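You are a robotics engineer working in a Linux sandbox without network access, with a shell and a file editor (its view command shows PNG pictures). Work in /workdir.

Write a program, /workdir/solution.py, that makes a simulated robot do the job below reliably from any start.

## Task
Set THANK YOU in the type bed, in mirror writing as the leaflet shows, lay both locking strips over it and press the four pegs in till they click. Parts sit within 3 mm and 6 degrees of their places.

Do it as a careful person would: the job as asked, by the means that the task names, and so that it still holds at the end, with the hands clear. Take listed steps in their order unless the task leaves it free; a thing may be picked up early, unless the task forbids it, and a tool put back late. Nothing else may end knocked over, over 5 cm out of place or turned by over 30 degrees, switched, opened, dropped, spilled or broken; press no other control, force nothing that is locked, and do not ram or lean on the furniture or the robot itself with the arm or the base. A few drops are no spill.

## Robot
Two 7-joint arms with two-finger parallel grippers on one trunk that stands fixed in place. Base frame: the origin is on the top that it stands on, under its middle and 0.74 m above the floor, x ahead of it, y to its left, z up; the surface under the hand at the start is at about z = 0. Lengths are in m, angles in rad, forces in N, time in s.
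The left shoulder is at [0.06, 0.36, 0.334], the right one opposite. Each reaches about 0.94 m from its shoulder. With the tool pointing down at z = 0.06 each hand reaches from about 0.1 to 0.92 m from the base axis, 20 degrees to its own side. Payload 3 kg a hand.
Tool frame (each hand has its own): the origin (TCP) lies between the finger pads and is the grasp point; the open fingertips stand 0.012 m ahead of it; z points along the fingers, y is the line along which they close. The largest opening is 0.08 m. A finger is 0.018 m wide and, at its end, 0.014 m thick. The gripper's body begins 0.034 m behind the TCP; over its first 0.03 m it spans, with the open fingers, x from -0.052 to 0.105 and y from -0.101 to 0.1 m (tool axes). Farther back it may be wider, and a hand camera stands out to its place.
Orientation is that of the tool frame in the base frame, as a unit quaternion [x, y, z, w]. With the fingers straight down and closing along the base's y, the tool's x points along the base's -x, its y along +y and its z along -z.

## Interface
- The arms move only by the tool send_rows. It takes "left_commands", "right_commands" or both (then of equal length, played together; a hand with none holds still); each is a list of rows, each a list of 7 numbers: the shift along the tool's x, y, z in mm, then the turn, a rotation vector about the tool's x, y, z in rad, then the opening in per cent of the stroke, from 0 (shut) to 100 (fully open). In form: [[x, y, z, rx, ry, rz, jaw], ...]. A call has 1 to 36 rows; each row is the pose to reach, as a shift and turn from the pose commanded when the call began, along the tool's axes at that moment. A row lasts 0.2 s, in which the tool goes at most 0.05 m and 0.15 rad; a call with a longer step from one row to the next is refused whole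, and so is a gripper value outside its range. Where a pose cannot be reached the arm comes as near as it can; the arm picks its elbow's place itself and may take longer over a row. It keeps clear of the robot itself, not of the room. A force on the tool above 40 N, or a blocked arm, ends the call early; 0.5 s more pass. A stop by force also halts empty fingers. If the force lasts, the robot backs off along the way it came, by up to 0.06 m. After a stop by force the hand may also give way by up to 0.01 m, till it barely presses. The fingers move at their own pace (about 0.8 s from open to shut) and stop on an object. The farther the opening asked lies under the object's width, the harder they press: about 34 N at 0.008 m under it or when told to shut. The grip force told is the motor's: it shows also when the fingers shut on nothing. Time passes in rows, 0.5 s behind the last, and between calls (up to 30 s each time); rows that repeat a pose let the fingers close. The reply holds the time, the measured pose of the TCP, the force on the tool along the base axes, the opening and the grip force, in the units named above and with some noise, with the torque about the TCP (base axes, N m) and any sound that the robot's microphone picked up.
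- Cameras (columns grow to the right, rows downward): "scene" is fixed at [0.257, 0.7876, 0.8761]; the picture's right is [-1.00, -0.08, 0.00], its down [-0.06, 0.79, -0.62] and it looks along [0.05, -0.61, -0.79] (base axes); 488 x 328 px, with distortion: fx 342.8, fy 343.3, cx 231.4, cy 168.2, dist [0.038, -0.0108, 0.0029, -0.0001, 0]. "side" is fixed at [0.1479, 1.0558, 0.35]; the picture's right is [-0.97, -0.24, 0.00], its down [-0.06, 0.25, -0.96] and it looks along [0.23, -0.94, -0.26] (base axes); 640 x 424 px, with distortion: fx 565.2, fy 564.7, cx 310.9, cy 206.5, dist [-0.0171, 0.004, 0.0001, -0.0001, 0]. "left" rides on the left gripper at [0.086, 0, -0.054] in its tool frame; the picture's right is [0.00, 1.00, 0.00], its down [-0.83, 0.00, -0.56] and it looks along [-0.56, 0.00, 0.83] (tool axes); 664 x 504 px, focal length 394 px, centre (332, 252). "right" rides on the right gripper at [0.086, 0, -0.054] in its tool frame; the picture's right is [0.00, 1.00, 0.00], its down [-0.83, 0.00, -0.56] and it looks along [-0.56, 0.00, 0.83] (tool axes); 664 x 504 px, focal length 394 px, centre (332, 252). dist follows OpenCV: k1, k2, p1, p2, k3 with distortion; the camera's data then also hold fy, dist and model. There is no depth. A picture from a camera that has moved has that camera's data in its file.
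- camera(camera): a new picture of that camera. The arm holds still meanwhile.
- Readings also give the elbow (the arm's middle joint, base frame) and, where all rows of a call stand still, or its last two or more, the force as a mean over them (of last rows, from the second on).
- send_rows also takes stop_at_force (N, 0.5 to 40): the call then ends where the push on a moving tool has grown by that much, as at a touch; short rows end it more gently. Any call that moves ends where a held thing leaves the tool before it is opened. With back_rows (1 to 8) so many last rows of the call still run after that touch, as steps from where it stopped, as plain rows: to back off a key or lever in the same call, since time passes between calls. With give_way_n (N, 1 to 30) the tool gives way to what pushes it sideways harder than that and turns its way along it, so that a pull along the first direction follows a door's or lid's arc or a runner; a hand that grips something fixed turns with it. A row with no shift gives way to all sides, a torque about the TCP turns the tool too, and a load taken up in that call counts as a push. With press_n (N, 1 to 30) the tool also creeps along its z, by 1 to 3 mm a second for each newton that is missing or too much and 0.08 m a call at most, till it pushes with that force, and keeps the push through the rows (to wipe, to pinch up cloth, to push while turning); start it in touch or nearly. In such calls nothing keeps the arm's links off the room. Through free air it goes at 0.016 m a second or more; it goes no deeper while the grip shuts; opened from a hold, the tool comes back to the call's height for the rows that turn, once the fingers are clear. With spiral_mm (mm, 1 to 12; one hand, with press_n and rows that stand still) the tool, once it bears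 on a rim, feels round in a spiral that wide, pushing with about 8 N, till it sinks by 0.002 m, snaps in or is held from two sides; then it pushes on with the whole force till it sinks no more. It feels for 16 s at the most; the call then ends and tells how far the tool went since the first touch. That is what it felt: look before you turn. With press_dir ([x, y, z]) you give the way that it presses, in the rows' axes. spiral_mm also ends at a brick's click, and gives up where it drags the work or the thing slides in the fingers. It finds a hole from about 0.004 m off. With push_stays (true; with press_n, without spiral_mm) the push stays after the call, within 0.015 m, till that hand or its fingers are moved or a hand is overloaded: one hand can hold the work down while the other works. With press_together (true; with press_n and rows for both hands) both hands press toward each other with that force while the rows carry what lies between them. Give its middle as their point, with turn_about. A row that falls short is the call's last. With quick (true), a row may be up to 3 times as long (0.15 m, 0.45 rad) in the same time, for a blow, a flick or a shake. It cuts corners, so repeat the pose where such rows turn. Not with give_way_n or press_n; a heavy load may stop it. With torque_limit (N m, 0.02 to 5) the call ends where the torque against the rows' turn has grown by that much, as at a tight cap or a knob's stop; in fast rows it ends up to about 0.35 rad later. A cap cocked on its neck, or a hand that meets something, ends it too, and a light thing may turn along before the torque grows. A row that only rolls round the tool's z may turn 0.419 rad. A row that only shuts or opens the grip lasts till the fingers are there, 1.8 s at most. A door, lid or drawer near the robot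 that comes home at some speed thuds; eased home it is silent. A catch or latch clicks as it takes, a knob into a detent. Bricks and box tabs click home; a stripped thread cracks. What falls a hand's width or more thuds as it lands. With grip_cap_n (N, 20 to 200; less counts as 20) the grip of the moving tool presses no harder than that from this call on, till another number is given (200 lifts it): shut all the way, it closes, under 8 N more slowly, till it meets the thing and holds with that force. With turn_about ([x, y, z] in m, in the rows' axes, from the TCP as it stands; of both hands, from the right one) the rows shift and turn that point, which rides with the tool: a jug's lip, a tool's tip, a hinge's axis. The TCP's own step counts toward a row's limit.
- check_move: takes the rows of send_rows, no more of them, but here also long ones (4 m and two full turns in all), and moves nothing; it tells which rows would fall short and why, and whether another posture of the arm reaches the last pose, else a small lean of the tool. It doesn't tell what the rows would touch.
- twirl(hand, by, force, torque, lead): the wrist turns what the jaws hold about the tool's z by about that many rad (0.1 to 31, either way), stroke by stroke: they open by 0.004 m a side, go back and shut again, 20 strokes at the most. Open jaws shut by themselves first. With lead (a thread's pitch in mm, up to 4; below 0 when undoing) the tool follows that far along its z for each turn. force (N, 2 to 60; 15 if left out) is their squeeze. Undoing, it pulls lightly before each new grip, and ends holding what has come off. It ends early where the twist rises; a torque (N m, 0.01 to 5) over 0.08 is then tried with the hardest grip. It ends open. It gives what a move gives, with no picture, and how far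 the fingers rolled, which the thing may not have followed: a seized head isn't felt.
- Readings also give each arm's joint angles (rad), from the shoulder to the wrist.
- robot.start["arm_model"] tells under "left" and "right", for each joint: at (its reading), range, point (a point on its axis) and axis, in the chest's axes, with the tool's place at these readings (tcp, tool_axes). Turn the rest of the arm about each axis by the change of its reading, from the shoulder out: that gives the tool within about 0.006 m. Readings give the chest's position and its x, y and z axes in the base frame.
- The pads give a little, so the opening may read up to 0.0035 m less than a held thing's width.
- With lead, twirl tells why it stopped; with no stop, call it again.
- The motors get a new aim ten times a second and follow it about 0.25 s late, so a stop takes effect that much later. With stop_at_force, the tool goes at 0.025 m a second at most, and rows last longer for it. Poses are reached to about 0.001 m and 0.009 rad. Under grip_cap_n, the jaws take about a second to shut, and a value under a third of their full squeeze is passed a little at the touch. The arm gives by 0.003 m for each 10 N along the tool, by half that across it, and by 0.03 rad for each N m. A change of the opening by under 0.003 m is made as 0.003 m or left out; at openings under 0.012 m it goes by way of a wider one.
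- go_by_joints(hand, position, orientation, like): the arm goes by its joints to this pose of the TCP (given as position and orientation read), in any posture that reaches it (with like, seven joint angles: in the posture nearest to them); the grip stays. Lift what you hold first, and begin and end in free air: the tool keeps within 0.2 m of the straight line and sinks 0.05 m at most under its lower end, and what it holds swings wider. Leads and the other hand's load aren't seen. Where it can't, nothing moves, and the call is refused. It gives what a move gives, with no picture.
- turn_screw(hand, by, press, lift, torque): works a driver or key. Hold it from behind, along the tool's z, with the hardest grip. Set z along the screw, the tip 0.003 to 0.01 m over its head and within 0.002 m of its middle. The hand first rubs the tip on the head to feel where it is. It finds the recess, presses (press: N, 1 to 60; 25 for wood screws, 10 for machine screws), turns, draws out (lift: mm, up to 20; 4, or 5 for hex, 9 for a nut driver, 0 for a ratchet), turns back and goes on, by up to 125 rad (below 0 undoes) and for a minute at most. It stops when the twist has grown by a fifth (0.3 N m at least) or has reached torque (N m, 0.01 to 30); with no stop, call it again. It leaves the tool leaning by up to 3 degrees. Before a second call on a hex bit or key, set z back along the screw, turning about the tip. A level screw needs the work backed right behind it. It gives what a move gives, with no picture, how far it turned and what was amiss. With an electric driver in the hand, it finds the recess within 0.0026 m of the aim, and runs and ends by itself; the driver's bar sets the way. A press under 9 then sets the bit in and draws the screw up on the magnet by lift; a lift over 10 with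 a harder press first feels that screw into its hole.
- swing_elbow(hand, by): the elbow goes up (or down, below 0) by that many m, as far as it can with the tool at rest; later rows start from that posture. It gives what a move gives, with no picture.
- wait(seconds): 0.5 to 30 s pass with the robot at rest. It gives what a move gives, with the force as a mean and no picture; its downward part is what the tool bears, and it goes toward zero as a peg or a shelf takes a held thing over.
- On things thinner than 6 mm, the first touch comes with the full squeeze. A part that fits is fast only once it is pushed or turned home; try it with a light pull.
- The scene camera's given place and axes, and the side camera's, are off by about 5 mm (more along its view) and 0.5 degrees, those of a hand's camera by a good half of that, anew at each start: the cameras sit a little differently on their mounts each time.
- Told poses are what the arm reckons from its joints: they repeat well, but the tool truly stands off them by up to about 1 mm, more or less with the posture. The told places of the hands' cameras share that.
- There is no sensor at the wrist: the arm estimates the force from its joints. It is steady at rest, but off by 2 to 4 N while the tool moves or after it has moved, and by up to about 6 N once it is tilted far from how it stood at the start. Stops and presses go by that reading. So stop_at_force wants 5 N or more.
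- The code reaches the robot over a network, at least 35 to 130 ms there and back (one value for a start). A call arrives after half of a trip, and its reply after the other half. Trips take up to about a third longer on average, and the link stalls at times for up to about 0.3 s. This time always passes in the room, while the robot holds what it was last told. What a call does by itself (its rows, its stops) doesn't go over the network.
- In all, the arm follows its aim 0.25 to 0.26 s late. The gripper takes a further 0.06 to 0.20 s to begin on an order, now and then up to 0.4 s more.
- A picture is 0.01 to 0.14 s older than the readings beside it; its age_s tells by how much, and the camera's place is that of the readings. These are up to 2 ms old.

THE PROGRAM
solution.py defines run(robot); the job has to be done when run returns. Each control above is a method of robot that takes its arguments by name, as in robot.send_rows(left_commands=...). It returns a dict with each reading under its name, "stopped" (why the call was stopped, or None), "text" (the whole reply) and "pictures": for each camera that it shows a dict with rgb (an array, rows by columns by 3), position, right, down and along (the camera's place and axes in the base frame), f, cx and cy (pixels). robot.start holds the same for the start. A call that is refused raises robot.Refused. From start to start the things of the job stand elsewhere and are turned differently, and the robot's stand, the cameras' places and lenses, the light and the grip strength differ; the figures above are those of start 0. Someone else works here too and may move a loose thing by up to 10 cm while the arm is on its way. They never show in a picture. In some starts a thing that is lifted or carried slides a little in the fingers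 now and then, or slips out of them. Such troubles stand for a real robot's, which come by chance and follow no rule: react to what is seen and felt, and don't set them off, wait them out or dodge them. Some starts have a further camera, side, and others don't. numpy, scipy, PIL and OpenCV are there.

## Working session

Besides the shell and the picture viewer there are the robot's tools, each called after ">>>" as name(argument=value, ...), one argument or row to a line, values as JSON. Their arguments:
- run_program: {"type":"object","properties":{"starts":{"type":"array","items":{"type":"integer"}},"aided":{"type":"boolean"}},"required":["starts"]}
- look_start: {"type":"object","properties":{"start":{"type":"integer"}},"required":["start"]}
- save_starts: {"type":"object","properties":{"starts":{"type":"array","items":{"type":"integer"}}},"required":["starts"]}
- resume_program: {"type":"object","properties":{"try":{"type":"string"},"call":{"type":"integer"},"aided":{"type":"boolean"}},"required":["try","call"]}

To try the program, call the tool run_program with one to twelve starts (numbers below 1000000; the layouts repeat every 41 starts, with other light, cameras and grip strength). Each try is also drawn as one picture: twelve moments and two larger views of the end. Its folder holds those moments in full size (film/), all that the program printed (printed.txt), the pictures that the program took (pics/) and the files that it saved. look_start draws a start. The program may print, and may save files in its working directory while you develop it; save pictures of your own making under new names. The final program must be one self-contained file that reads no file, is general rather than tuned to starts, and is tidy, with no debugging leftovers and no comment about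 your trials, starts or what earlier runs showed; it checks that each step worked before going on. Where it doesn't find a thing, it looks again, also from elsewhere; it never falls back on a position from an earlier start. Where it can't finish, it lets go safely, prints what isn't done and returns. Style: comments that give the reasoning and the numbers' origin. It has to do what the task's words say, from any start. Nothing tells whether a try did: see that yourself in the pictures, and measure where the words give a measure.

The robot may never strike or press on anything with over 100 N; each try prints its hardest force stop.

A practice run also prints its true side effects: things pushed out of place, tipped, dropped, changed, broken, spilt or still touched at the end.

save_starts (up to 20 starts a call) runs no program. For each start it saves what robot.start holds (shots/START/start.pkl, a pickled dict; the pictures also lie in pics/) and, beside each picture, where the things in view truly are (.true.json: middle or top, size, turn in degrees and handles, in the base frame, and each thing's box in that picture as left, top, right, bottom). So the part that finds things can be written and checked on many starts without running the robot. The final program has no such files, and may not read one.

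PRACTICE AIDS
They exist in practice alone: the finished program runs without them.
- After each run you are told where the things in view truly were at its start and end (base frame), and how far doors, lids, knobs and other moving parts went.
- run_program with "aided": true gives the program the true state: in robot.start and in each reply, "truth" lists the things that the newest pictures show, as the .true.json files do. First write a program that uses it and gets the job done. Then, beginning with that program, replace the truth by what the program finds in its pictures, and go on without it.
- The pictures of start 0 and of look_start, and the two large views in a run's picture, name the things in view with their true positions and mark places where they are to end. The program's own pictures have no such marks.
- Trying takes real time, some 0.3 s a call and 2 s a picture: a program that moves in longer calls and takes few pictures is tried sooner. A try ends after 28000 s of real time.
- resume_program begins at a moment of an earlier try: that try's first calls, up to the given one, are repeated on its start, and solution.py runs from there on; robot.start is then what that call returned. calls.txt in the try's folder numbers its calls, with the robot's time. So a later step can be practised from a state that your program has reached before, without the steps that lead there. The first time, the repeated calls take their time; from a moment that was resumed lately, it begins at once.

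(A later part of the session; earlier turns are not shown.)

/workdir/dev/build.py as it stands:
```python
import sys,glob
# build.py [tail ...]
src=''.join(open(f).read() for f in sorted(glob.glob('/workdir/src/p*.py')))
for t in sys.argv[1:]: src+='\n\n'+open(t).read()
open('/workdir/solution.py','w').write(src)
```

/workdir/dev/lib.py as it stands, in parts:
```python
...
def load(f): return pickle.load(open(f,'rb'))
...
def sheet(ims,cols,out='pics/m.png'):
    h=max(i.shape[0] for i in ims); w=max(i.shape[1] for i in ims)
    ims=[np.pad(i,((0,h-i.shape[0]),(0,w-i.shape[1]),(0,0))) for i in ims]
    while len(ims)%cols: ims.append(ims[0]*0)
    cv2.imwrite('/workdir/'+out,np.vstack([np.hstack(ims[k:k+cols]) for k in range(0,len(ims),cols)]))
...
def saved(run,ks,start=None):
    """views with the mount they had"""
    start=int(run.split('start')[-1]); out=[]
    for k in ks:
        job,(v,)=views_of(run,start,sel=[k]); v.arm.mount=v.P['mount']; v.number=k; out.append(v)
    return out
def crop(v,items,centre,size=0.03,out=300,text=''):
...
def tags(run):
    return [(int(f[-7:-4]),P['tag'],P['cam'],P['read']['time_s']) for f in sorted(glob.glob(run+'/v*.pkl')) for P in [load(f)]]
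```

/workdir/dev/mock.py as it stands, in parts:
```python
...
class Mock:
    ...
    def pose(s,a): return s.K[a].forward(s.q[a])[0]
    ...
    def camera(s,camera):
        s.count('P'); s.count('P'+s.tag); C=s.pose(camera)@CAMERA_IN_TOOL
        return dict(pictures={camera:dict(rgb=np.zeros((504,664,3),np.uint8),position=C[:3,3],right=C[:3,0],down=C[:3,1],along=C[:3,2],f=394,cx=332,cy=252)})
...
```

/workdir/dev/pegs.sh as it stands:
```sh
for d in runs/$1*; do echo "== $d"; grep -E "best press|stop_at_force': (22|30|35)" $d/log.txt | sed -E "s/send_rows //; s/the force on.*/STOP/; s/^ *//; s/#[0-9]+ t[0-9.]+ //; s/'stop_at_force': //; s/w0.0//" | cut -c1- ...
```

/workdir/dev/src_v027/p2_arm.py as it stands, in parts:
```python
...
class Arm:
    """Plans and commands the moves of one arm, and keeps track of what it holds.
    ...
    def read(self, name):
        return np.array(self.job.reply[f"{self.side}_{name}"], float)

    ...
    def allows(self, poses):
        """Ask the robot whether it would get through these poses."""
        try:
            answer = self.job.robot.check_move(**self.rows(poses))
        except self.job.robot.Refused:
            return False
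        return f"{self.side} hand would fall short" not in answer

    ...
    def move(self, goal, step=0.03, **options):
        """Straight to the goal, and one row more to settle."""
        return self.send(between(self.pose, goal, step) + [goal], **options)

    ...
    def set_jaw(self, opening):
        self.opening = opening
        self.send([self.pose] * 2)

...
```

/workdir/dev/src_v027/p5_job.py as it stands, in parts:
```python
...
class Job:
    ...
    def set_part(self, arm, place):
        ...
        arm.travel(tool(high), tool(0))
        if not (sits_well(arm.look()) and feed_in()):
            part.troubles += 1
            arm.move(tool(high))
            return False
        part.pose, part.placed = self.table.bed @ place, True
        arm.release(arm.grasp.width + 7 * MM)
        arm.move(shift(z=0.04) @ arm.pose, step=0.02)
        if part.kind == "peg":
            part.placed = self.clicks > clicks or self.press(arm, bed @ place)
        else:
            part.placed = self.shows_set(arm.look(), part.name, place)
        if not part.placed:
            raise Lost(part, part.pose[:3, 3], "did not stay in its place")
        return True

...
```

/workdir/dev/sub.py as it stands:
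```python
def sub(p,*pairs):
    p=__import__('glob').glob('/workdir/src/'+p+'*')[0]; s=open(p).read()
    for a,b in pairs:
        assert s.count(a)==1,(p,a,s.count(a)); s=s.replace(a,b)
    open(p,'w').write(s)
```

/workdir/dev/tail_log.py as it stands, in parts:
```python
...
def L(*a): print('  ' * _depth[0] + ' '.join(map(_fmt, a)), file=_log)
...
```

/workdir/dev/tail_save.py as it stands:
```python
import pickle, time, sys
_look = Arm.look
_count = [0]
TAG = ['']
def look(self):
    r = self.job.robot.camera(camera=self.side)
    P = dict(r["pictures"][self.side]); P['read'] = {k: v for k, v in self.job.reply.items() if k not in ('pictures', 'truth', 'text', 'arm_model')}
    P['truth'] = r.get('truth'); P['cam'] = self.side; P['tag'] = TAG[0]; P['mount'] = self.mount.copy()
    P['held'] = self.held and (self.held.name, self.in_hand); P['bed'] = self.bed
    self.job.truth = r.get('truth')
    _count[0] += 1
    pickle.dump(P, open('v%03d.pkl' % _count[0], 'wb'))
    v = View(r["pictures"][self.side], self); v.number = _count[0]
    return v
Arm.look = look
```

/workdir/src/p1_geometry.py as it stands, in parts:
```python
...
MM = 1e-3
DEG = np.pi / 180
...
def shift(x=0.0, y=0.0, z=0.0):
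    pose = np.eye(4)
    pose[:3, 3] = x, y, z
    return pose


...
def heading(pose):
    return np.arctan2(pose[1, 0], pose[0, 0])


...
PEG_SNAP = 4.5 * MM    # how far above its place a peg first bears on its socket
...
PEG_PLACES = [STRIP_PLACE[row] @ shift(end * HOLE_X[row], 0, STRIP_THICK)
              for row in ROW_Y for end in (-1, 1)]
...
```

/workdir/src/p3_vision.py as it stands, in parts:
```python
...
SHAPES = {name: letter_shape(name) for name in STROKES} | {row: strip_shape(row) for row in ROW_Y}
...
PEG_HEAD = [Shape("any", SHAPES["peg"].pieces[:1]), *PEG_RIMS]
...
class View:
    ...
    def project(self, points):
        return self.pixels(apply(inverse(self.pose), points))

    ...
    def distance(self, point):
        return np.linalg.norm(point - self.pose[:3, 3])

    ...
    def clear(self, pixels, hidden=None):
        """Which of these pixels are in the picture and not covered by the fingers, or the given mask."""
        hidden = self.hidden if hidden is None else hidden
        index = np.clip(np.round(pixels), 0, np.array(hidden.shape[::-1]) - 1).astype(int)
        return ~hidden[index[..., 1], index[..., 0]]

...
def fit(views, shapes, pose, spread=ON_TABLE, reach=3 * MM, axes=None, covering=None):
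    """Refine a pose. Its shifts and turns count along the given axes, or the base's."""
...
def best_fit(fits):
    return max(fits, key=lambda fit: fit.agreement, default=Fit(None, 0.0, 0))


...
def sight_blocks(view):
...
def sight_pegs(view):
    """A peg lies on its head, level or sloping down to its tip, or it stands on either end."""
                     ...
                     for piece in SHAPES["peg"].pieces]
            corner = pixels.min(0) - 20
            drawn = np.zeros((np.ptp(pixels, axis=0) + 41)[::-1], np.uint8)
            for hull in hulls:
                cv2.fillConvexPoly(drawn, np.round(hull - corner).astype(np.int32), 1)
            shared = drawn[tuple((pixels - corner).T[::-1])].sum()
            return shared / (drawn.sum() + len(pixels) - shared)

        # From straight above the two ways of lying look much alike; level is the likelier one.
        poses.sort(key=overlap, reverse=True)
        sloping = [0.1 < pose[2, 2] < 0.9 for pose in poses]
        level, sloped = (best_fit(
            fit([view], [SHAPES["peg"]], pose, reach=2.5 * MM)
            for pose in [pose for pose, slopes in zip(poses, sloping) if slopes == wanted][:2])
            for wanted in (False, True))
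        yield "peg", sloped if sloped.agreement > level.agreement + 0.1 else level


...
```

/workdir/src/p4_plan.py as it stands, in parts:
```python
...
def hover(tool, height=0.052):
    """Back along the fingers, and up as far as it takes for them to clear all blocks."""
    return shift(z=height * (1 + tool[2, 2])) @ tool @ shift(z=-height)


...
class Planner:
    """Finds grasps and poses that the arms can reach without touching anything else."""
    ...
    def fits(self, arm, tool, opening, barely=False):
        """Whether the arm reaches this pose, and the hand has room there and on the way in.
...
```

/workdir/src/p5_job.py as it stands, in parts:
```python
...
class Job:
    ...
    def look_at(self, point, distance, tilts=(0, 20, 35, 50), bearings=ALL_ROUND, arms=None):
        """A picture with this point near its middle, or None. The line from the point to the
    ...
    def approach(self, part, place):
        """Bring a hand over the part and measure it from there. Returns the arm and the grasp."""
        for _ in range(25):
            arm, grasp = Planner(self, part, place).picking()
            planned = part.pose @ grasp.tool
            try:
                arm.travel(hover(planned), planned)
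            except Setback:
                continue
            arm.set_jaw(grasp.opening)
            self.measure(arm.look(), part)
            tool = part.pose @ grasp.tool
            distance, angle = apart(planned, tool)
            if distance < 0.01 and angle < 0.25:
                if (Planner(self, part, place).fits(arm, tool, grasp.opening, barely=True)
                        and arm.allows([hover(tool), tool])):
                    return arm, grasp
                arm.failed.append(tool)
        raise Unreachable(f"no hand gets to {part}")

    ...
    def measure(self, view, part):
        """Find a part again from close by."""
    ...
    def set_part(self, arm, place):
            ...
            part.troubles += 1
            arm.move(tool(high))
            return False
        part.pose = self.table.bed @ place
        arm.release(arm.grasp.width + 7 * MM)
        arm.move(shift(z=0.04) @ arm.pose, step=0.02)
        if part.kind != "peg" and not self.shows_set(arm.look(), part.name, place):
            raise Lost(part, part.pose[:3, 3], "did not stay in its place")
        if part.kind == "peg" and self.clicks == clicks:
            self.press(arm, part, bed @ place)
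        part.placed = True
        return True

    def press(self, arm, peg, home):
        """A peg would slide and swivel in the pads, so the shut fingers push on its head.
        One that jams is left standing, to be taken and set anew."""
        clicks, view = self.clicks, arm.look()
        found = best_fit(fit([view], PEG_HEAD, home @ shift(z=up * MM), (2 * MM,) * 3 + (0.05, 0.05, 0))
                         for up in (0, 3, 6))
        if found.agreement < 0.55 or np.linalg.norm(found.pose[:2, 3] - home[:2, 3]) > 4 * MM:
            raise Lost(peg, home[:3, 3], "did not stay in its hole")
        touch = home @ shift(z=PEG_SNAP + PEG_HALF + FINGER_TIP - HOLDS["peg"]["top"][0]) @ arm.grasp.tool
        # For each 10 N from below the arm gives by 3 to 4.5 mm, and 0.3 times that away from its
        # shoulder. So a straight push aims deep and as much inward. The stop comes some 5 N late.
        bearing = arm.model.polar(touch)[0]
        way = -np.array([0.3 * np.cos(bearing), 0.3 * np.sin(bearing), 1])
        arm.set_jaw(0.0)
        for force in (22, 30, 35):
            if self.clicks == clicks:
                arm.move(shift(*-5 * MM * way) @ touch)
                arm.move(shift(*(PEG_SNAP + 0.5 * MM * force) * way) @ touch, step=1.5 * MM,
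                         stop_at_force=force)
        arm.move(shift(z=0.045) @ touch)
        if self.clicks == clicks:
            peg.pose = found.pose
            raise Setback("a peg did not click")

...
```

View /workdir/pics/m.png

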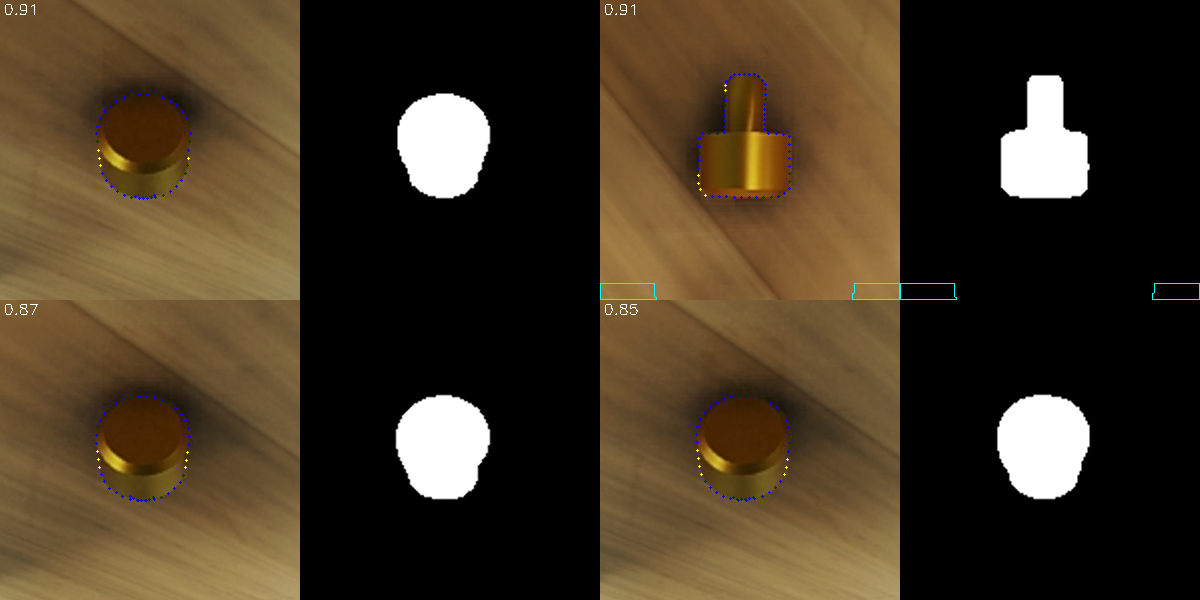

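```bash
cd /workdir && cat > /tmp/a.py <<'E'
exec(open('/workdir/dev/lib.py').read())
run='/workdir/runs/032_start20'
T=tags(run); print(T[80:])
ims=[]
c=np.array([0.339,0.01,0.04])
for v in saved(run,[t[0] for t in T if t[0]>=83]):
    if v.clear(v.project(c)) and v.distance(c)<0.3:
        f=best_fit(fit([v], PEG_HEAD, shift(0.339,0.01,0.034+up*MM), (2*MM,)*3+(0.08,0.08,0)) for up in (0,2,4))
        print(v.number,f.agreement,f.pose[:3,3],f.pose[:3,2])
        ims.append(crop(v,[],c,0.03,300,f'{v.number}'))
sheet(ims[:8],4)
E
python /tmp/a.py; ls runs/032_start20 | grep -v pkl; awk '/#449 bring/,/#463 hand_over/' runs/032_start20/log.txt | cut -c1-200
```

```text
[(81, 'meeting', 'left', 739.5), (82, 'park', 'left', 755.8), (83, 'park', 'left', 757.9), (84, 'picking', 'left', 778.7), (85, 'meeting', 'right', 799.2), (86, 'meeting', 'right', 801.4), (87, 'park', 'right', 817.2), (88, 'park', 'right', 819.3), (89, 'press', 'right', 838.0), (90, 'park', 'left', 861.6), (91, 'meeting', 'right', 882.0), (92, 'meeting', 'right', 884.2), (93, 'park', 'right', 900.1), (94, 'park', 'right', 902.2), (95, 'press', 'right', 918.5), (96, 'park', 'left', 939.6)]
83 0.5 [0.338 0.01  0.036] [ 0.083 -0.008  0.997]
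85 0.9 [0.338 0.01  0.036] [ 0.014 -0.078  0.997]
86 0.9666666666666667 [0.338 0.01  0.036] [ 0.012 -0.074  0.997]
90 0.9 [0.339 0.009 0.035] [ 0.002 -0.054  0.999]
91 0.9083333333333333 [0.338 0.01  0.036] [ 0.013 -0.08   0.997]
92 0.9666666666666667 [0.338 0.01  0.036] [ 0.012 -0.074  0.997]
93 0.9166666666666666 [0.338 0.01  0.036] [-0.011 -0.066  0.998]
94 0.8467741935483871 [0.338 0.01  0.036] [ 0.006 -0.067  0.998]
95 0.9166666666666666 [0.338 0.01  0.036] [-0.011 -0.062  0.998]
96 0.8245614035087719 [0.34  0.01  0.034] [-0.01  -0.061  0.998]
calls.txt
film
film.png
joints.txt
log.txt
pics
printed.txt
solution.py
#449 bring  peg <[90. 29. 34.] [-0.  0.  0.]>
  #449 pick  peg<[443.4 114.7  12. ] [-179.5    0.   180. ]> <[90. 29. 34.] [-0.  0.  0.]>
    #449 picking 
      -> (left, Grasp(bottom w8 <[  0.    0.  -14.5] [-150.    0.    0.]>)) 0.0s
    #449 park right array
    #455 measure  view75 peg<[443.4 114.7  12. ] [-179.5    0.   180. ]>
    #458 t667.3 send_rows left {'stop_at_force': 10} [444.  114.6  27.8] F [-0.1  0.1  1.2] w19.4  
    #461 grip left peg<[443.7 114.6  12. ] [-176.1    0.  -180. ]> Grasp(bottom w8 <[  0.    0.  -14.5] [-150.    0.    0.]>) <[-0.4  0.5 15.2] [149.9   0.3  -0.2]>
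      -> True 
    -> left 
  #463 hand_over  left <[90. 29. 34.] [-0.  0.  0.]>
```

View /workdir/pics/m.png

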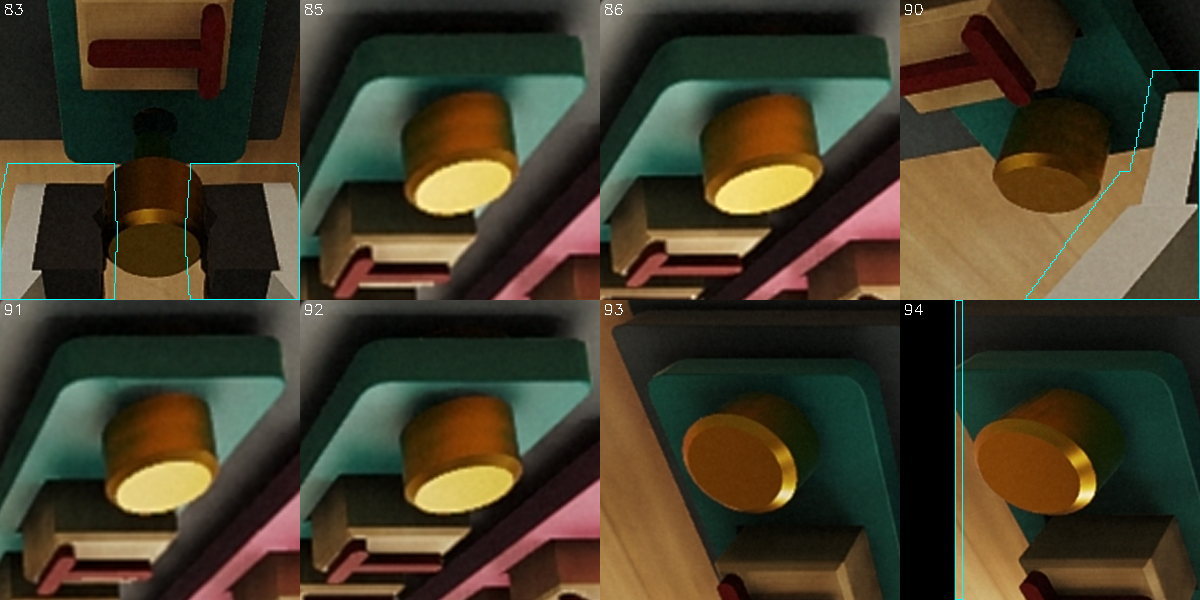

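```bash
cd /workdir && cat > dev/t_tilt.py <<'E'
exec(open('/workdir/dev/lib.py').read())
import re
for run in sorted(glob.glob(f'/workdir/runs/{sys.argv[1]}_start*')):
    T=tags(run); log=open(run+'/log.txt').read()
    S=load(sorted(glob.glob(run+'/state*.pkl'),key=lambda f:int(re.findall(r'(\d+).pkl',f)[0]))[-1]); bed=S['bed']
    snaps=[(float(m[0]),np.array(m[2].split(),float)*MM,'spiral' in m[1]) for m in re.findall(r't([\d.]+) send_rows \w+ (\{.*?\}) \[(.*?)\].*snap',log)]
    V=saved(run,[t[0] for t in T if t[3]>snaps[0][0]]); out=[]
    for t,p,sp in snaps:
        home=min((bed@q for q in PEG_PLACES),key=lambda h:np.linalg.norm(h[:2,3]-p[:2])); c=home[:3,3]; r=[]
        for v in V:
            if v.P['read']['time_s']>t and v.clear(v.project(c)) and v.distance(c)<0.3:
                f=fit([v], PEG_HEAD, home, (2*MM,)*3+(0.08,0.08,0))
                if f.agreement>0.8: r.append(f.pose[:2,2])
        out.append(f"{np.linalg.norm(np.median(r,0))/DEG:.1f}({len(r)}){'S'*sp}" if r else '-')
    print(run[-11:],*out)
E
python dev/t_tilt.py 031; python dev/t_tilt.py 032
```

```text
031_start11 0.8(3) 1.0(7) 0.6(1) -
031_start12 0.5(3) 0.2(8) - -
031_start13 2.7(7)S 0.4(7) 0.6(1) -
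/031_start2 0.2(10) 0.5(8) 0.2(2) -
/031_start4 0.2(3) 0.2(4) - -
/031_start6 0.4(10) 0.7(4) 0.2(3) -
/031_start8 0.2(3) 0.6(7) - -
/031_start9 0.7(3) 0.6(5) 4.0(2) -
032_start14 0.1(6) 0.8(7) 3.4(1) -
032_start15 2.5(3)S 1.4(8) 0.1(2) -
032_start16 0.1(3) 0.6(7) - -
032_start17 0.1(3) 0.8(7) 0.1(2) -
032_start18 0.1(3) 0.3(5) 0.2(2) -
032_start20 0.6(3) 4.2(8)S 0.0(2) -
032_start21 0.2(3) 0.2(5) - -
032_start23 0.1(3) 0.9(5) - -
032_start25 0.6(5) 0.2(8) - -
032_start26 0.2(4) 0.3(10) - -
```

```bash
cd /workdir && awk '/#592 bring/,/#738 bring/' runs/032_start21/log.txt | cut -c1-230 | head -60; awk '/#260 bring/,/#338 bring/' runs/032_start15/log.txt | cut -c1-200 | head -24
```

```text
#592 bring  peg <[-60. -29.  34.] [-0.  0.  0.]>
  #592 pick  peg<[  37.5 -108.2    9. ] [-112.2    0.    90. ]> <[-60. -29.  34.] [-0.  0.  0.]>
    #592 picking 
      -> (right, Grasp(upper w18 <[-6.9  0.   9.2] [180.   0. -75.]>)) 0.1s
    #592 park left array
    #600 measure  view90 peg<[  37.5 -108.2    9. ] [-112.2    0.    90. ]>
      fit (view90) brass moved [0. 0. 0.] [0. 0. 0.] 0.00 56
      !! Lost a peg is no longer where it was
    !! Lost a peg is no longer where it was
  #600 search  peg [ 0.  -0.1  0. ]
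    #603 park right array
    #610 examine  peg view93 [612.7 111.8]
      #610 park left array
      #615 park right array
      #624 REFUSED go_by_joints it found no way there; nothing moved
      search_pose (93, 94, 95, 96, 97) peg [612.7 111.8] Fit(<[ 230.7 -244.8   15.6] [172.4  36.9 -55.7]> 0.17 326) 2.7s
    #633 park right array
      #634 REFUSED go_by_joints it found no way there; nothing moved
    #639 REFUSED go_by_joints it found no way there; nothing moved
    #643 REFUSED go_by_joints it found no way there; nothing moved
    #651 park left array
    #656 REFUSED go_by_joints it found no way there; nothing moved
    #661 park right array
    #667 park right array
    ODD joints 0.24 None
    #673 t1059.5 go_by_joints left {} [131.6 -87.8 203.7] F [ 1.6 -1.2  0. ] w0.0  
    #674 park left array
  #681 pick  peg<[  21.7 -190.     9. ] [-105.2    0.    90. ]> <[-60. -29.  34.] [-0.  0.  0.]>
    #681 picking 
      -> (left, Grasp(lower w8 <[ -5.   0. -11.] [-0.  0. 90.]>)) 0.0s
    #681 park right array
      #682 REFUSED go_by_joints it found no way there; nothing moved
    #691 REFUSED go_by_joints it found no way there; nothing moved
    #698 measure  view105 peg<[  21.7 -190.     9. ] [-105.2    0.    90. ]>
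    #701 t1127.9 send_rows left {'stop_at_force': 10} [  25.4 -181.3   15.3] F [ 1.2 -1.2 -0.7] w19.0  
    #704 grip left peg<[  22.5 -190.8    9. ] [-106.1    0.    90. ]> Grasp(lower w8 <[ -5.   0. -11.] [-0.  0. 90.]>) <[-11.   -0.2   4.9] [  0.2  -0.4 -89.7]>
      -> True 
    -> left 
  #706 hand_over  left <[-60. -29.  34.] [-0.  0.  0.]>
    #706 meeting  left
      -> (<[420.   0. 110.] [-90.   0. 135.]>, Grasp(top w18 <[ 0.   0.  14.5] [ 180.    0. -180.]>)) 0.0s
    fit (view106) any moved [-0.9 -3.6  1.3] [-0.4  2.1  0. ] 0.62 120
    #715 t1148.3 send_rows right {'stop_at_force': 10} [420.1 -47.5 145.8] F [-1.  -0.1  0.4] w33.3  
    fit (view106, view107) any moved [ 0.1  3.  -1.3] [ 0.  -1.9  0. ] 0.77 240
    #717 t1150.6 send_rows right {'stop_at_force': 10} [419.1 -21.9 124.8] F [ 0.  -0.3  0.5] w33.3  
    #717 grip right peg<[  22.5 -190.8    9. ] [-106.1    0.    90. ]> Grasp(top w18 <[ 0.   0.  14.5] [ 180.    0. -180.]>) <[ 0.1 -0.5 14.6] [-179.9    0.3  179.7]>
      -> True 
    -> right 
  #720 set_part  right <[-60. -29.  34.] [-0.  0.  0.]>
    #720 park left array
       best best Fit(<[230.7  62.6  75. ] [-90.2  -0.    0.4]> 0.91 132)
       in hand view108 ok off grasp [-1.4  0.2  0.7  0.1 -0.1 -0. ]
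    #727 t1166.7 send_rows right {'stop_at_force': 8} [230.7  59.   65.3] F [-2.3  0.   0.7] w16.3  
       best best Fit(<[230.4  59.9  50.2] [-90.2  -0.   -0.3]> 0.91 132)
       in hand view109 ok off grasp [-1.   0.3  0.6  0.1  0.2  0. ]
    fit (view109) dark moved [0. 0. 0.] [0. 0. 0.] 0.00 0
    #731 t1171.4 send_rows right {'stop_at_force': 7} [231.1  59.   55.3] F [-1.6  0.2  2. ] w16.3  the force on the tool changed by as much as was asked; the c
    #733 press  right peg<[230.5  60.6  34. ] [-90.1  -0.   -0. ]> <[230.5  60.6  34. ] [-90.1  -0.   -0. ]>
         best press Fit(<[230.7  60.6  39.7] [-90.1  -0.2   1.7]> 0.90 120)
      #737 t1180.6 send_rows right {'stop_at_force': 22} [230.5  61.2  58.3] F [-2.4 -0.6  2.4] w0.0 {'heard': 'snap'} the force on the tool changed by as much as was asked; the c
#260 bring  O <[  0. -29.  12.] [-0.  0.  0.]>
  #260 pick  O<[225.8 402.6   0. ] [-164.6    0.     0. ]> <[  0. -29.  12.] [-0.  0.  0.]>
    #260 picking 
      -> (left, Grasp(top w24 <[-2.9  0.  33. ] [ -0.   0. 145.]>)) 0.1s
    #264 measure  view50 O<[225.8 402.6   0. ] [-164.6    0.     0. ]>
    #264 picking 
      -> (right, Grasp(top w24 <[-2.9  0.  33. ] [ -0.   0. 145.]>)) 0.1s
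    #264 park left array
    #270 measure  view51 O<[199.2 318.2   0. ] [156.3   0.    0. ]>
      fit (view51) red moved [4.1 1.7 0. ] [0.  0.  7.9] 0.64 128
    #273 t383.6 send_rows right {'stop_at_force': 10} [206.4 319.2  34.5] F [0.9 0.2 0.5] w35.2  
    #276 grip right O<[203.3 319.9   0. ] [164.2   0.    0. ]> Grasp(top w24 <[-2.9  0.  33. ] [ -0.   0. 145.]>) <[17.  -0.2 28.7] [  -0.3   -0.3 -145. ]>
      -> False 
    !! Setback the right hand missed block O
  #279 pick  O<[203.3 319.9   0. ] [164.2   0.    0. ]> <[  0. -29.  12.] [-0.  0.  0.]>
    #279 picking 
      -> (left, Grasp(top w24 <[-3.3  0.  32.9] [ 180.    0. -138.]>)) 0.1s
    #279 park right array
    #286 measure  view52 O<[203.3 319.9   0. ] [164.2   0.    0. ]>
    #286 picking 
      -> (right, Grasp(top w24 <[-2.9  0.  33. ] [ -0.   0. 145.]>)) 0.1s
    #286 park left array
    #294 measure  view53 O<[200.1 319.9   0. ] [-170.7    0.     0. ]>
      fit (view53) red moved [3.7 1.2 0. ] [ 0.   0.  -6.1] 0.87 128
```

```bash
cd /workdir && cat > /tmp/a.py <<'E'
exec(open('/workdir/dev/lib.py').read())
run='/workdir/runs/032_start15'
ims=[]
c=np.array([0.203,0.32,0.036])
for v in saved(run,[50,51,52,53]):
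    S=[(n,f) for n,f in sight_blocks(v) if np.linalg.norm(f.pose[:2,3]-c[:2])<0.02]
    print(v.number,v.arm.side,v.pose[:3,3],[(n,f.agreement,f.pose[:3,3],heading(f.pose)/DEG) for n,f in S])
    ims.append(cv2.resize(v.P['rgb'][...,::-1],None,fx=0.45,fy=0.45))
    ims.append(crop(v,[([SHAPES[n]],f.pose) for n,f in S],c,0.03,300,f'{v.number}'))
sheet(ims,4)
E
python /tmp/a.py; awk '/#294 measure/,/#338 bring/' runs/032_start15/log.txt | cut -c1-200 | head -24
```

```text
50 left [0.354 0.435 0.081] [('O', np.float64(0.8235294117647058), array([0.199, 0.318, 0.   ]), np.float64(-23.735146624298174))]
51 right [0.329 0.264 0.081] [('O', np.float64(0.4421768707482993), array([0.204, 0.319, 0.   ]), np.float64(-139.37607724403387))]
52 left [0.214 0.318 0.182] [('O', np.float64(0.8509615384615384), array([0.2 , 0.32, 0.  ]), np.float64(-170.7132485886204))]
53 right [0.339 0.344 0.081] [('O', np.float64(0.4675324675324675), array([0.205, 0.323, 0.   ]), np.float64(-46.92364462186348))]
    #294 measure  view53 O<[200.1 319.9   0. ] [-170.7    0.     0. ]>
      fit (view53) red moved [3.7 1.2 0. ] [ 0.   0.  -6.1] 0.87 128
    #297 t418.9 send_rows right {'stop_at_force': 10} [207.2 321.2  34.1] F [-0.7  2.3  1.6] w34.8  
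    #300 grip right O<[203.8 321.1   0. ] [-176.8    0.     0. ]> Grasp(top w24 <[-2.9  0.  33. ] [ -0.   0. 145.]>) <[16.4 -0.7 29.3] [  -0.1    0.2 -145.1]>
      -> True 
    -> right 
  #302 put_down  right <[  0. -29.  12.] [-0.  0.  0.]>
    #302 resting  right
      -> <[327.  310.4   0. ] [179.8   0.    0. ]> 0.3s
    #307 t430.0 send_rows right {'stop_at_force': 8} [330.1 310.2  39.4] F [0.4 1.1 2.4] w23.2  
    #308 t431.8 send_rows right {'stop_at_force': 6} [330.2 310.5  32.9] F [0.4 2.1 2.4] w23.2  
  #310 pick  O<[327.  310.4   0. ] [179.8   0.    0. ]> <[  0. -29.  12.] [-0.  0.  0.]>
    #310 picking 
      -> (right, Grasp(top w24 <[ 0.  0. 30.] [ 180.    0. -180.]>)) 0.0s
    #316 measure  view55 O<[327.  310.4   0. ] [179.8   0.    0. ]>
    #319 t447.2 send_rows right {'stop_at_force': 10} [323.1 310.9  30.5] F [1.2 0.8 1.1] w35.2  
    #322 grip right O<[323.1 311.3   0. ] [179.1   0.    0. ]> Grasp(top w24 <[ 0.  0. 30.] [ 180.    0. -180.]>) <[ 0.7  0.  29.8] [ 179.9    0.  -179.8]>
      -> True 
    -> right 
  #324 set_part  right <[  0. -29.  12.] [-0.  0.  0.]>
    #324 park left array
       best best Fit(<[283.1 100.3  64. ] [-90.4  -0.2   0.3]> 0.85 318)
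       in hand view56 ok off grasp [ 1.3 -1.   0.3 -0.3 -0.4 -0.1]
    #330 t461.5 send_rows right {'stop_at_force': 8} [280.9 101.8  56.1] F [ 0.6  0.4 -0.6] w23.2  
```

View /workdir/pics/m.png

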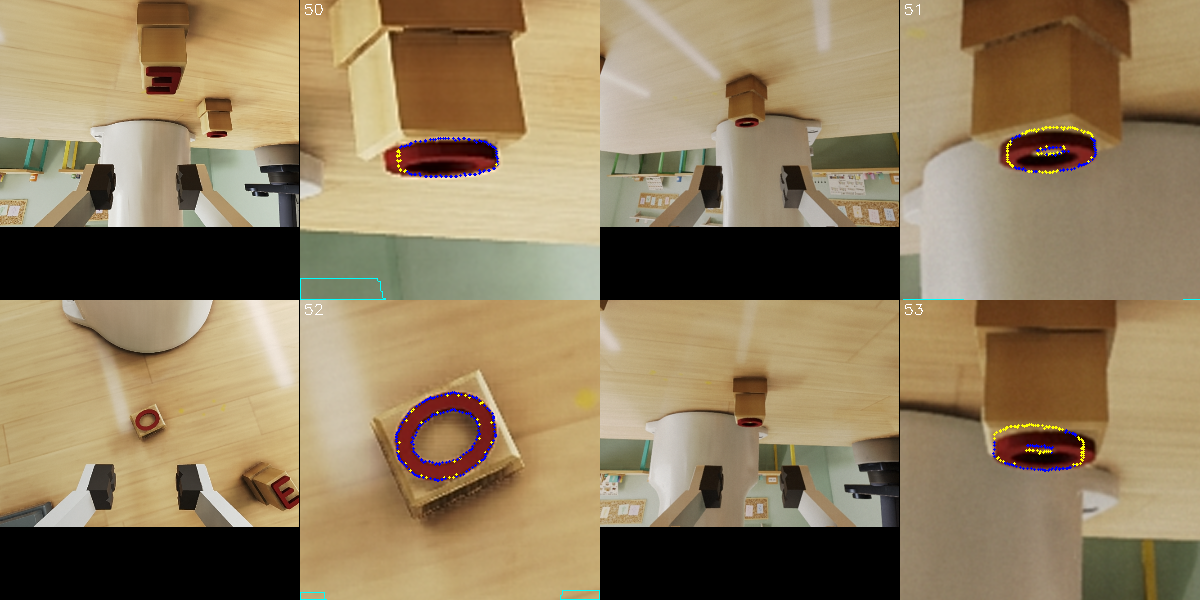

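```bash
cd /workdir && cp -r src dev/src_v032 && cat dev/sub.py && python - <<'E'
exec(open('dev/sub.py').read())
sub('p3',('''        # From straight above the two ways of lying look much alike; level is the likelier one.
        poses.sort(key=overlap, reverse=True)
        sloping = [0.1 < pose[2, 2] < 0.9 for pose in poses]
        level, sloped = (best_fit(
            fit([view], [SHAPES["peg"]], pose, reach=2.5 * MM)
            for pose in [pose for pose, slopes in zip(poses, sloping) if slopes == wanted][:2])
            for wanted in (False, True))
''','''        def refined(ranked):
            """Seen along its axis a peg looks much the same from both ends, so both are tried."""
            reverse = next(pose for pose in ranked if pose[:3, 2] @ ranked[0][:3, 2] < -0.5)
            return best_fit(fit([view], [SHAPES["peg"]], pose, reach=2.5 * MM)
                            for pose in (*ranked[:2], reverse))

        # From straight above the two ways of lying look much alike; level is the likelier one.
        poses.sort(key=overlap, reverse=True)
        level, sloped = (refined([pose for pose in poses if (0.1 < pose[2, 2] < 0.9) == slopes])
                         for slopes in (False, True))
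'''))
sub('p5',('''            if distance < 0.01 and angle < 0.25:
                if (Planner(self, part, place).fits(arm, tool, grasp.opening, barely=True)
                        and arm.allows([hover(tool), tool])):
                    return arm, grasp
                arm.failed.append(tool)
''','''            if distance > 0.01 or angle > 0.25:
                # It has been moved, or is hard to make out from this side: look from above.
                arm.failed.append(planned)
                if view := self.look_at(part.pose[:3, 3], 0.2):
                    self.measure(view, part)
            elif (Planner(self, part, place).fits(arm, tool, grasp.opening, barely=True)
                  and arm.allows([hover(tool), tool])):
                return arm, grasp
            else:
                arm.failed.append(tool)
'''),
('''        if part.kind == "peg" and self.clicks == clicks:
            self.press(arm, part, bed @ place)
''','''        if part.kind == "peg":
            self.press(arm, part, bed @ place, clicks)
'''),
('''    def press(self, arm, peg, home):
        """A peg would slide and swivel in the pads, so the shut fingers push on its head.
        One that jams is left standing, to be taken and set anew."""
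        clicks, view = self.clicks, arm.look()
''','''    def press(self, arm, peg, home, clicks):
        """A peg would slide and swivel in the pads, so the shut fingers push on its head, until
        more than `clicks` have been heard. One that jams is left standing, to be set anew."""
        view = arm.look()
'''),
('''        arm.set_jaw(0.0)
        for force in (22, 30, 35):
            if self.clicks == clicks:
                arm.move(shift(*-5 * MM * way) @ touch)
                arm.move(shift(*(PEG_SNAP + 0.5 * MM * force) * way) @ touch, step=1.5 * MM,
                         stop_at_force=force)
        arm.move(shift(z=0.045) @ touch)
''','''
        def push(force):
            arm.move(shift(*-5 * MM * way) @ touch)
            arm.move(shift(*(PEG_SNAP + 0.5 * MM * force) * way) @ touch, step=1.5 * MM,
                     stop_at_force=force)

        arm.set_jaw(0.0)
        for force in (22, 30, 35):
            if self.clicks == clicks:
                push(force)
        if self.clicks > clicks:   # it may catch while it still leans: lay its head flat
            push(18)
        arm.move(shift(z=0.045) @ touch)
'''))
E
cat > dev/tail_peg.py <<'E'
_move = Arm.move
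def _pegmove(self, goal, step=0.03, **o):
    if o.get('stop_at_force', 0) >= 15: _pegs(self, 'before %s' % o['stop_at_force'])
    r = _move(self, goal, step, **o)
    if o.get('stop_at_force', 0) == 18: _pegs(self, 'after 18')
    return r
def _pegs(arm, text):
    T = arm.job.robot.camera(camera=arm.side).get('truth') or []
    for t in T:
        if 'peg' in t['name'] and np.linalg.norm(np.array(t['centre'][:2]) - arm.pose[:2, 3]) < 0.02: L('PEGTRUTH', text, str(t['centre']), str(t['size']), str(t.get('yaw')))
Arm.move = _pegmove
E
python dev/build.py dev/tail_save.py dev/tail_log.py dev/tail_peg.py && python /tmp/a.py >/dev/null; cat > /tmp/a.py <<'E'
exec(open('/workdir/dev/lib.py').read())
c=np.array([0.229,-0.406,0.009])
for v in saved('/workdir/runs/032_start26',[78,79,80,82,84,86]):
    print([(round(f.agreement,2),f.pose[:3,2]) for n,f in sight_pegs(v) if np.linalg.norm(f.pose[:3,3]-c)<0.02])
E
python /tmp/a.py
```

```text
def sub(p,*pairs):
    p=__import__('glob').glob('/workdir/src/'+p+'*')[0]; s=open(p).read()
    for a,b in pairs:
        assert s.count(a)==1,(p,a,s.count(a)); s=s.replace(a,b)
    open(p,'w').write(s)
[(np.float64(0.91), array([0.64 , 0.768, 0.   ]))]
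[(np.float64(0.91), array([0.653, 0.758, 0.   ]))]
[(np.float64(0.87), array([0.655, 0.756, 0.   ]))]
[(np.float64(0.83), array([0.663, 0.749, 0.   ]))]
[(np.float64(0.85), array([0.652, 0.758, 0.   ]))]
[(np.float64(0.83), array([0.68 , 0.733, 0.   ]))]
```

>>> run_program(
  starts=[20,13,26],
  aided=true,
)

```text
start 20: the program ran to its end; ended at 991 s after 683 calls; force stops 0; side effects: none; picture: runs/033_start20/film.png
truly, at the start (base frame, m): letter t block middle [0.357, 0.459, 0.019], turned 69.0 degrees; letter h block middle [0.588, -0.147, 0.019], turned 120.0 degrees; letter a block middle [0.203, 0.166, 0.019], turned 8.0 degrees; letter n block middle [0.31, -0.229, 0.019], turned -111.0 degrees; letter k block middle [0.345, 0.248, 0.019], turned 134.0 degrees; long locking strip middle [0.465, 0.376, 0.004], turned 74.0 degrees; letter y block middle [0.101, -0.183, 0.019], turned 162.0 degrees; letter o block middle [0.443, 0.229, 0.019], turned -78.0 degrees; letter u block middle [0.191, 0.019, 0.019], turned -88.0 degrees; short locking strip middle [0.481, 0.049, 0.004], turned -89.0 degrees; locking peg middle [0.443, 0.114, 0.012], turned -175.0 degrees; locking peg middle [0.435, 0.171, 0.009], turned 113.0 degrees; locking peg middle [0.429, -0.013, 0.009], turned 19.0 degrees; locking peg middle [0.396, 0.015, 0.009], turned -15.0 degrees; leaflet middle [0.651, 0.115, 0.133], turned -91.0 degrees; letter l block middle [0.28, -0.145, 0.019], turned -110.0 degrees
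truly, at the end (base frame, m): letter t block middle [0.339, 0.04, 0.031], turned -90.0 degrees; letter h block middle [0.339, 0.07, 0.031], turned 90.0 degrees; letter a block middle [0.339, 0.1, 0.031], turned -90.0 degrees; letter n block middle [0.339, 0.13, 0.031], turned -90.0 degrees; letter k block middle [0.339, 0.16, 0.031], turned -90.0 degrees; long locking strip middle [0.338, 0.1, 0.03], turned -90.0 degrees; letter y block middle [0.281, 0.07, 0.031], turned -90.0 degrees; letter o block middle [0.281, 0.1, 0.031], turned -90.0 degrees; letter u block middle [0.281, 0.13, 0.031], turned -90.0 degrees; short locking strip middle [0.281, 0.101, 0.03], turned 90.0 degrees; locking peg middle [0.339, 0.01, 0.034], turned 45.0 degrees; locking peg middle [0.339, 0.19, 0.034], turned 106.0 degrees; locking peg middle [0.281, 0.04, 0.034], turned 74.0 degrees; locking peg middle [0.281, 0.16, 0.034], turned -15.0 degrees; letter e block middle [0.285, 0.41, 0.019], turned -75.0 degrees
Done: THANK YOU is set, both strips lie over it and all four pegs clicked.

start 13: the program ran to its end; ended at 791 s after 592 calls; force stops 0; side effects: none; picture: runs/033_start13/film.png
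truly, at the start (base frame, m): letter t block middle [0.176, 0.192, 0.019], turned 99.0 degrees; letter h block middle [0.327, -0.209, 0.019], turned 58.0 degrees; letter a block middle [0.281, 0.182, 0.019], turned 168.0 degrees; letter n block middle [0.509, -0.173, 0.019], turned -175.0 degrees; letter k block middle [0.506, 0.033, 0.019], turned -45.0 degrees; long locking strip middle [0.537, 0.267, 0.004], turned -25.0 degrees; letter y block middle [0.504, -0.088, 0.019], turned 179.0 degrees; letter o block middle [0.191, -0.002, 0.019], turned -97.0 degrees; letter u block middle [0.547, -0.347, 0.019], turned -45.0 degrees; short locking strip middle [0.418, -0.028, 0.004], turned -94.0 degrees; locking peg middle [0.392, -0.292, 0.009], turned -139.0 degrees; locking peg middle [0.131, -0.122, 0.009], turned -20.0 degrees; locking peg middle [0.31, -0.474, 0.009], turned 155.0 degrees; locking peg middle [0.413, -0.134, 0.009], turned 104.0 degrees; leaflet middle [0.657, -0.055, 0.133], turned -89.0 degrees; letter l block middle [0.28, -0.295, 0.019], turned -110.0 degrees
truly, at the end (base frame, m): letter t block middle [0.339, -0.11, 0.031], turned -90.0 degrees; letter h block middle [0.339, -0.08, 0.031], turned 90.0 degrees; letter a block middle [0.339, -0.05, 0.031], turned -90.0 degrees; letter n block middle [0.339, -0.02, 0.031], turned -90.0 degrees; letter k block middle [0.339, 0.01, 0.031], turned -90.0 degrees; long locking strip middle [0.339, -0.05, 0.03], turned -90.0 degrees; letter y block middle [0.281, -0.08, 0.031], turned -90.0 degrees; letter o block middle [0.281, -0.05, 0.031], turned -90.0 degrees; letter u block middle [0.281, -0.02, 0.031], turned -90.0 degrees; short locking strip middle [0.281, -0.05, 0.03], turned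 -90.0 degrees; locking peg middle [0.281, -0.11, 0.034], turned -76.0 degrees; locking peg middle [0.339, -0.14, 0.034], turned -106.0 degrees; locking peg middle [0.339, 0.04, 0.034], turned 104.0 degrees
Done: THANK YOU is set, both strips lie over it and all four pegs clicked.

start 26: the program ran to its end; ended at 902 s after 634 calls; force stops 0; side effects: none; picture: runs/033_start26/film.png
truly, at the start (base frame, m): letter t block middle [0.372, 0.245, 0.019], turned -76.0 degrees; letter h block middle [0.177, -0.036, 0.019], turned 78.0 degrees; letter a block middle [0.463, 0.137, 0.019], turned -72.0 degrees; letter n block middle [0.206, 0.071, 0.019], turned -161.0 degrees; letter k block middle [0.299, -0.155, 0.019], turned -127.0 degrees; long locking strip middle [0.422, 0.387, 0.004], turned 11.0 degrees; letter y block middle [0.439, -0.427, 0.019], turned 12.0 degrees; letter o block middle [0.179, 0.173, 0.019], turned -157.0 degrees; letter u block middle [0.326, -0.295, 0.019], turned 141.0 degrees; short locking strip middle [0.469, -0.066, 0.004], turned -171.0 degrees; locking peg middle [0.371, -0.451, 0.009], turned -75.0 degrees; locking peg middle [0.228, -0.408, 0.009], turned -130.0 degrees; locking peg middle [0.494, -0.059, 0.01], turned -114.0 degrees; locking peg middle [0.449, 0.003, 0.009], turned -62.0 degrees; leaflet middle [0.665, -0.026, 0.133], turned -90.0 degrees; letter l block middle [0.28, -0.245, 0.019], turned -110.0 degrees
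truly, at the end (base frame, m): letter t block middle [0.339, -0.06, 0.031], turned -90.0 degrees; letter h block middle [0.339, -0.03, 0.031], turned -90.0 degrees; letter a block middle [0.339, 0.0, 0.031], turned -90.0 degrees; letter n block middle [0.339, 0.03, 0.031], turned -90.0 degrees; letter k block middle [0.339, 0.06, 0.031], turned -90.0 degrees; long locking strip middle [0.339, 0.0, 0.03], turned -90.0 degrees; letter y block middle [0.281, -0.03, 0.031], turned -90.0 degrees; letter o block middle [0.281, 0.0, 0.031], turned -90.0 degrees; letter u block middle [0.281, 0.03, 0.031], turned -90.0 degrees; short locking strip middle [0.28, 0.0, 0.03], turned -90.0 degrees; locking peg middle [0.339, -0.09, 0.034], turned -92.0 degrees; locking peg middle [0.281, 0.06, 0.034], turned 75.0 degrees; locking peg middle [0.281, -0.06, 0.034], turned -135.0 degrees; locking peg middle [0.339, 0.09, 0.034], turned -95.0 degrees
Done: THANK YOU is set, both strips lie over it and all four pegs clicked.
```

```bash
cd /workdir && python dev/sum.py 033; for s in 20 13 26; do echo == $s; grep -E "PEGTRUTH|snap" runs/033_start$s/log.txt | sed -E 's/^ +//; s/the force on.*/STOP/; s/\[0.018, 0.018, 0.024\]//' | cut -c1-150; done
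```

```text
== 033_start13 ['592', '791.0'] Done: THANK YOU is set, both strips lie over it and all four pegs clicked.
 SURVEY#20o |T#48 r@ |H#74 r@ |A#99 r@ |N#124 r |K#148 r~ r@ |Y#192 r@ |O#217o r |U#242 r~ ro@ INSPECT#288 |long#290 l |short#315 l~ l INSPECT#361 |peg#366 rloo l@ PRESS#404 'snap' |peg#414 rup~ rloo l@ PRESS#477 'snap' |peg#487 lloo r@ PRESS#526 'snap' |peg#536 rloo l 'snap' PRESS#578 INSPECT#585
== 033_start20 ['681', '990.9'] Done: THANK YOU is set, both strips lie over it and all four pegs clicked.
 SURVEY#20RoR |T#62 l |H#87 r~ r |A#134 r@ |N#159 l@ |K#188 r@ |Y#217 l~ l@ |O#268o l |U#294 r@ INSPECT#324 |long#329 l |short#354 lsk~ r INSPECT#401 |peg#406 lloo r@ PRESS#446 'snap' |peg#456 lbo rup~
   {ODD joints 0.01 stopped (right hand): the held thing left the tool;  measured one}
   [Lost a peg slipped out of the right hand] SEARCH#488 EXAMINE#493 lup~ lloo r PRESS#562 'snap' |peg#572 lloo r@ PRESS#613 'snap' |peg#623 lloo r@ PRESS#666 'snap' INSPECT#676
== 033_start26 ['634', '901.8'] Done: THANK YOU is set, both strips lie over it and all four pegs clicked.
o SURVEY#20oo |T#59 l@ |H#85 l~ r |A#133 l@ |N#160 r@ |K#188 r@ |Y#215 r |O#242 r@ |U#266 l@ INSPECT#297 |long#303 l |short#330 r INSPECT#355 |peg#357 rloo l@ PRESS#397 'snap' |peg#407 rloo l@ PRESS#449 'snap' |peg#459 lup~ llo r@ PRESS#522 'snap' |peg#532 rbo lup~ lloo ro PRESS#620 'snap' INSPECT#630
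== 20
PEGTRUTH before 22 [0.34, 0.189, 0.039]  106.0
#451 t642.8 send_rows right {'stop_at_force': 22} [336.6 193.   59.2] F [ 0.5  4.9 20.6] w0.0 {'heard': 'snap'} 
PEGTRUTH before 18 [0.339, 0.19, 0.034]  106.0
PEGTRUTH after 18 [0.339, 0.19, 0.034]  106.0
PEGTRUTH before 22 [0.339, 0.01, 0.04]  45.0
#567 t813.1 send_rows right {'stop_at_force': 22} [336.8  10.2  58.9] F [0.1 0.6 0.9] w0.0 {'heard': 'snap'} STOP
PEGTRUTH before 18 [0.339, 0.01, 0.034]  45.0
PEGTRUTH after 18 [0.339, 0.01, 0.034]  45.0
PEGTRUTH before 22 [0.281, 0.161, 0.039]  -15.0
#618 t894.0 send_rows right {'stop_at_force': 22} [281.1 158.8  58.9] F [ 1.3 -1.1 -0.2] w0.0 {'heard': 'snap'} STOP
PEGTRUTH before 18 [0.281, 0.16, 0.034]  -15.0
PEGTRUTH after 18 [0.281, 0.16, 0.034]  -15.0
PEGTRUTH before 22 [0.281, 0.04, 0.039]  75.0
#671 t972.1 send_rows right {'stop_at_force': 22} [280.2  40.1  58.9] F [ 1.2 -0.3  0.9] w0.0 {'heard': 'snap'} STOP
PEGTRUTH before 18 [0.281, 0.04, 0.034]  74.0
PEGTRUTH after 18 [0.281, 0.04, 0.034]  74.0
== 13
PEGTRUTH before 22 [0.339, 0.04, 0.036]  104.0
#409 t525.2 send_rows left {'stop_at_force': 22} [338.9  41.2  58.4] F [0.1 1.6 1.2] w0.0 {'heard': 'snap'} STOP
PEGTRUTH before 18 [0.339, 0.04, 0.034]  104.0
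PEGTRUTH after 18 [0.339, 0.04, 0.034]  104.0
PEGTRUTH before 22 [0.339, -0.14, 0.04]  -106.0
#482 t628.7 send_rows left {'stop_at_force': 22} [ 338.1 -141.2   58.3] F [ 0.9 -4.2 22.7] w0.0 {'heard': 'snap'} 
PEGTRUTH before 18 [0.339, -0.14, 0.034]  -106.0
PEGTRUTH after 18 [0.339, -0.14, 0.034]  -106.0
PEGTRUTH before 22 [0.281, 0.01, 0.039]  94.0
#531 t696.9 send_rows right {'stop_at_force': 22} [280.7  10.1  58.6] F [ 0.3 -0.8  0.8] w0.0 {'heard': 'snap'} STOP
PEGTRUTH before 18 [0.281, 0.01, 0.034]  94.0
PEGTRUTH after 18 [0.281, 0.01, 0.034]  94.0
#576 t767.9 send_rows left {'press_n': 11, 'spiral_mm': 4} [ 280.8 -108.5   47.3] F [ 0.4 -0.8  1.5] w16.5 {'first touch': [-0.0003, 0.0017, -0.0063],
PEGTRUTH before 18 [0.281, -0.109, 0.035]  -76.0
PEGTRUTH after 18 [0.281, -0.11, 0.034]  -76.0
== 26
PEGTRUTH before 22 [0.339, 0.089, 0.039]  -95.0
#402 t563.8 send_rows left {'stop_at_force': 22} [338.1  91.   58.4] F [-1.7 -0.2 -1.1] w0.0 {'heard': 'snap'} STOP
PEGTRUTH before 18 [0.339, 0.09, 0.034]  -95.0
PEGTRUTH after 18 [0.339, 0.09, 0.034]  -95.0
PEGTRUTH before 22 [0.339, -0.09, 0.039]  -92.0
#454 t641.2 send_rows left {'stop_at_force': 22} [336.4 -90.2  58.1] F [-1.6 -0.4  0.2] w0.0 {'heard': 'snap'} STOP
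PEGTRUTH before 18 [0.339, -0.09, 0.034]  -92.0
PEGTRUTH after 18 [0.339, -0.09, 0.034]  -92.0
PEGTRUTH before 22 [0.281, 0.059, 0.039]  75.0
#527 t748.0 send_rows right {'stop_at_force': 22} [282.2  59.8  61.8] F [-0.4 -0.2  1.6] w0.0 {'heard': 'snap'} STOP
PEGTRUTH before 18 [0.281, 0.06, 0.035]  75.0
PEGTRUTH after 18 [0.281, 0.06, 0.034]  75.0
PEGTRUTH before 22 [0.281, -0.06, 0.039]  -135.0
#625 t889.8 send_rows right {'stop_at_force': 22} [281.  -61.7  58.4] F [0.7 0.2 1.9] w0.0 {'heard': 'snap'} STOP
PEGTRUTH before 18 [0.281, -0.06, 0.034]  -135.0
PEGTRUTH after 18 [0.281, -0.06, 0.034]  -135.0
```

```bash
cd /workdir && python dev/build.py dev/tail_save.py dev/tail_log.py
```

```text
(no output)
```

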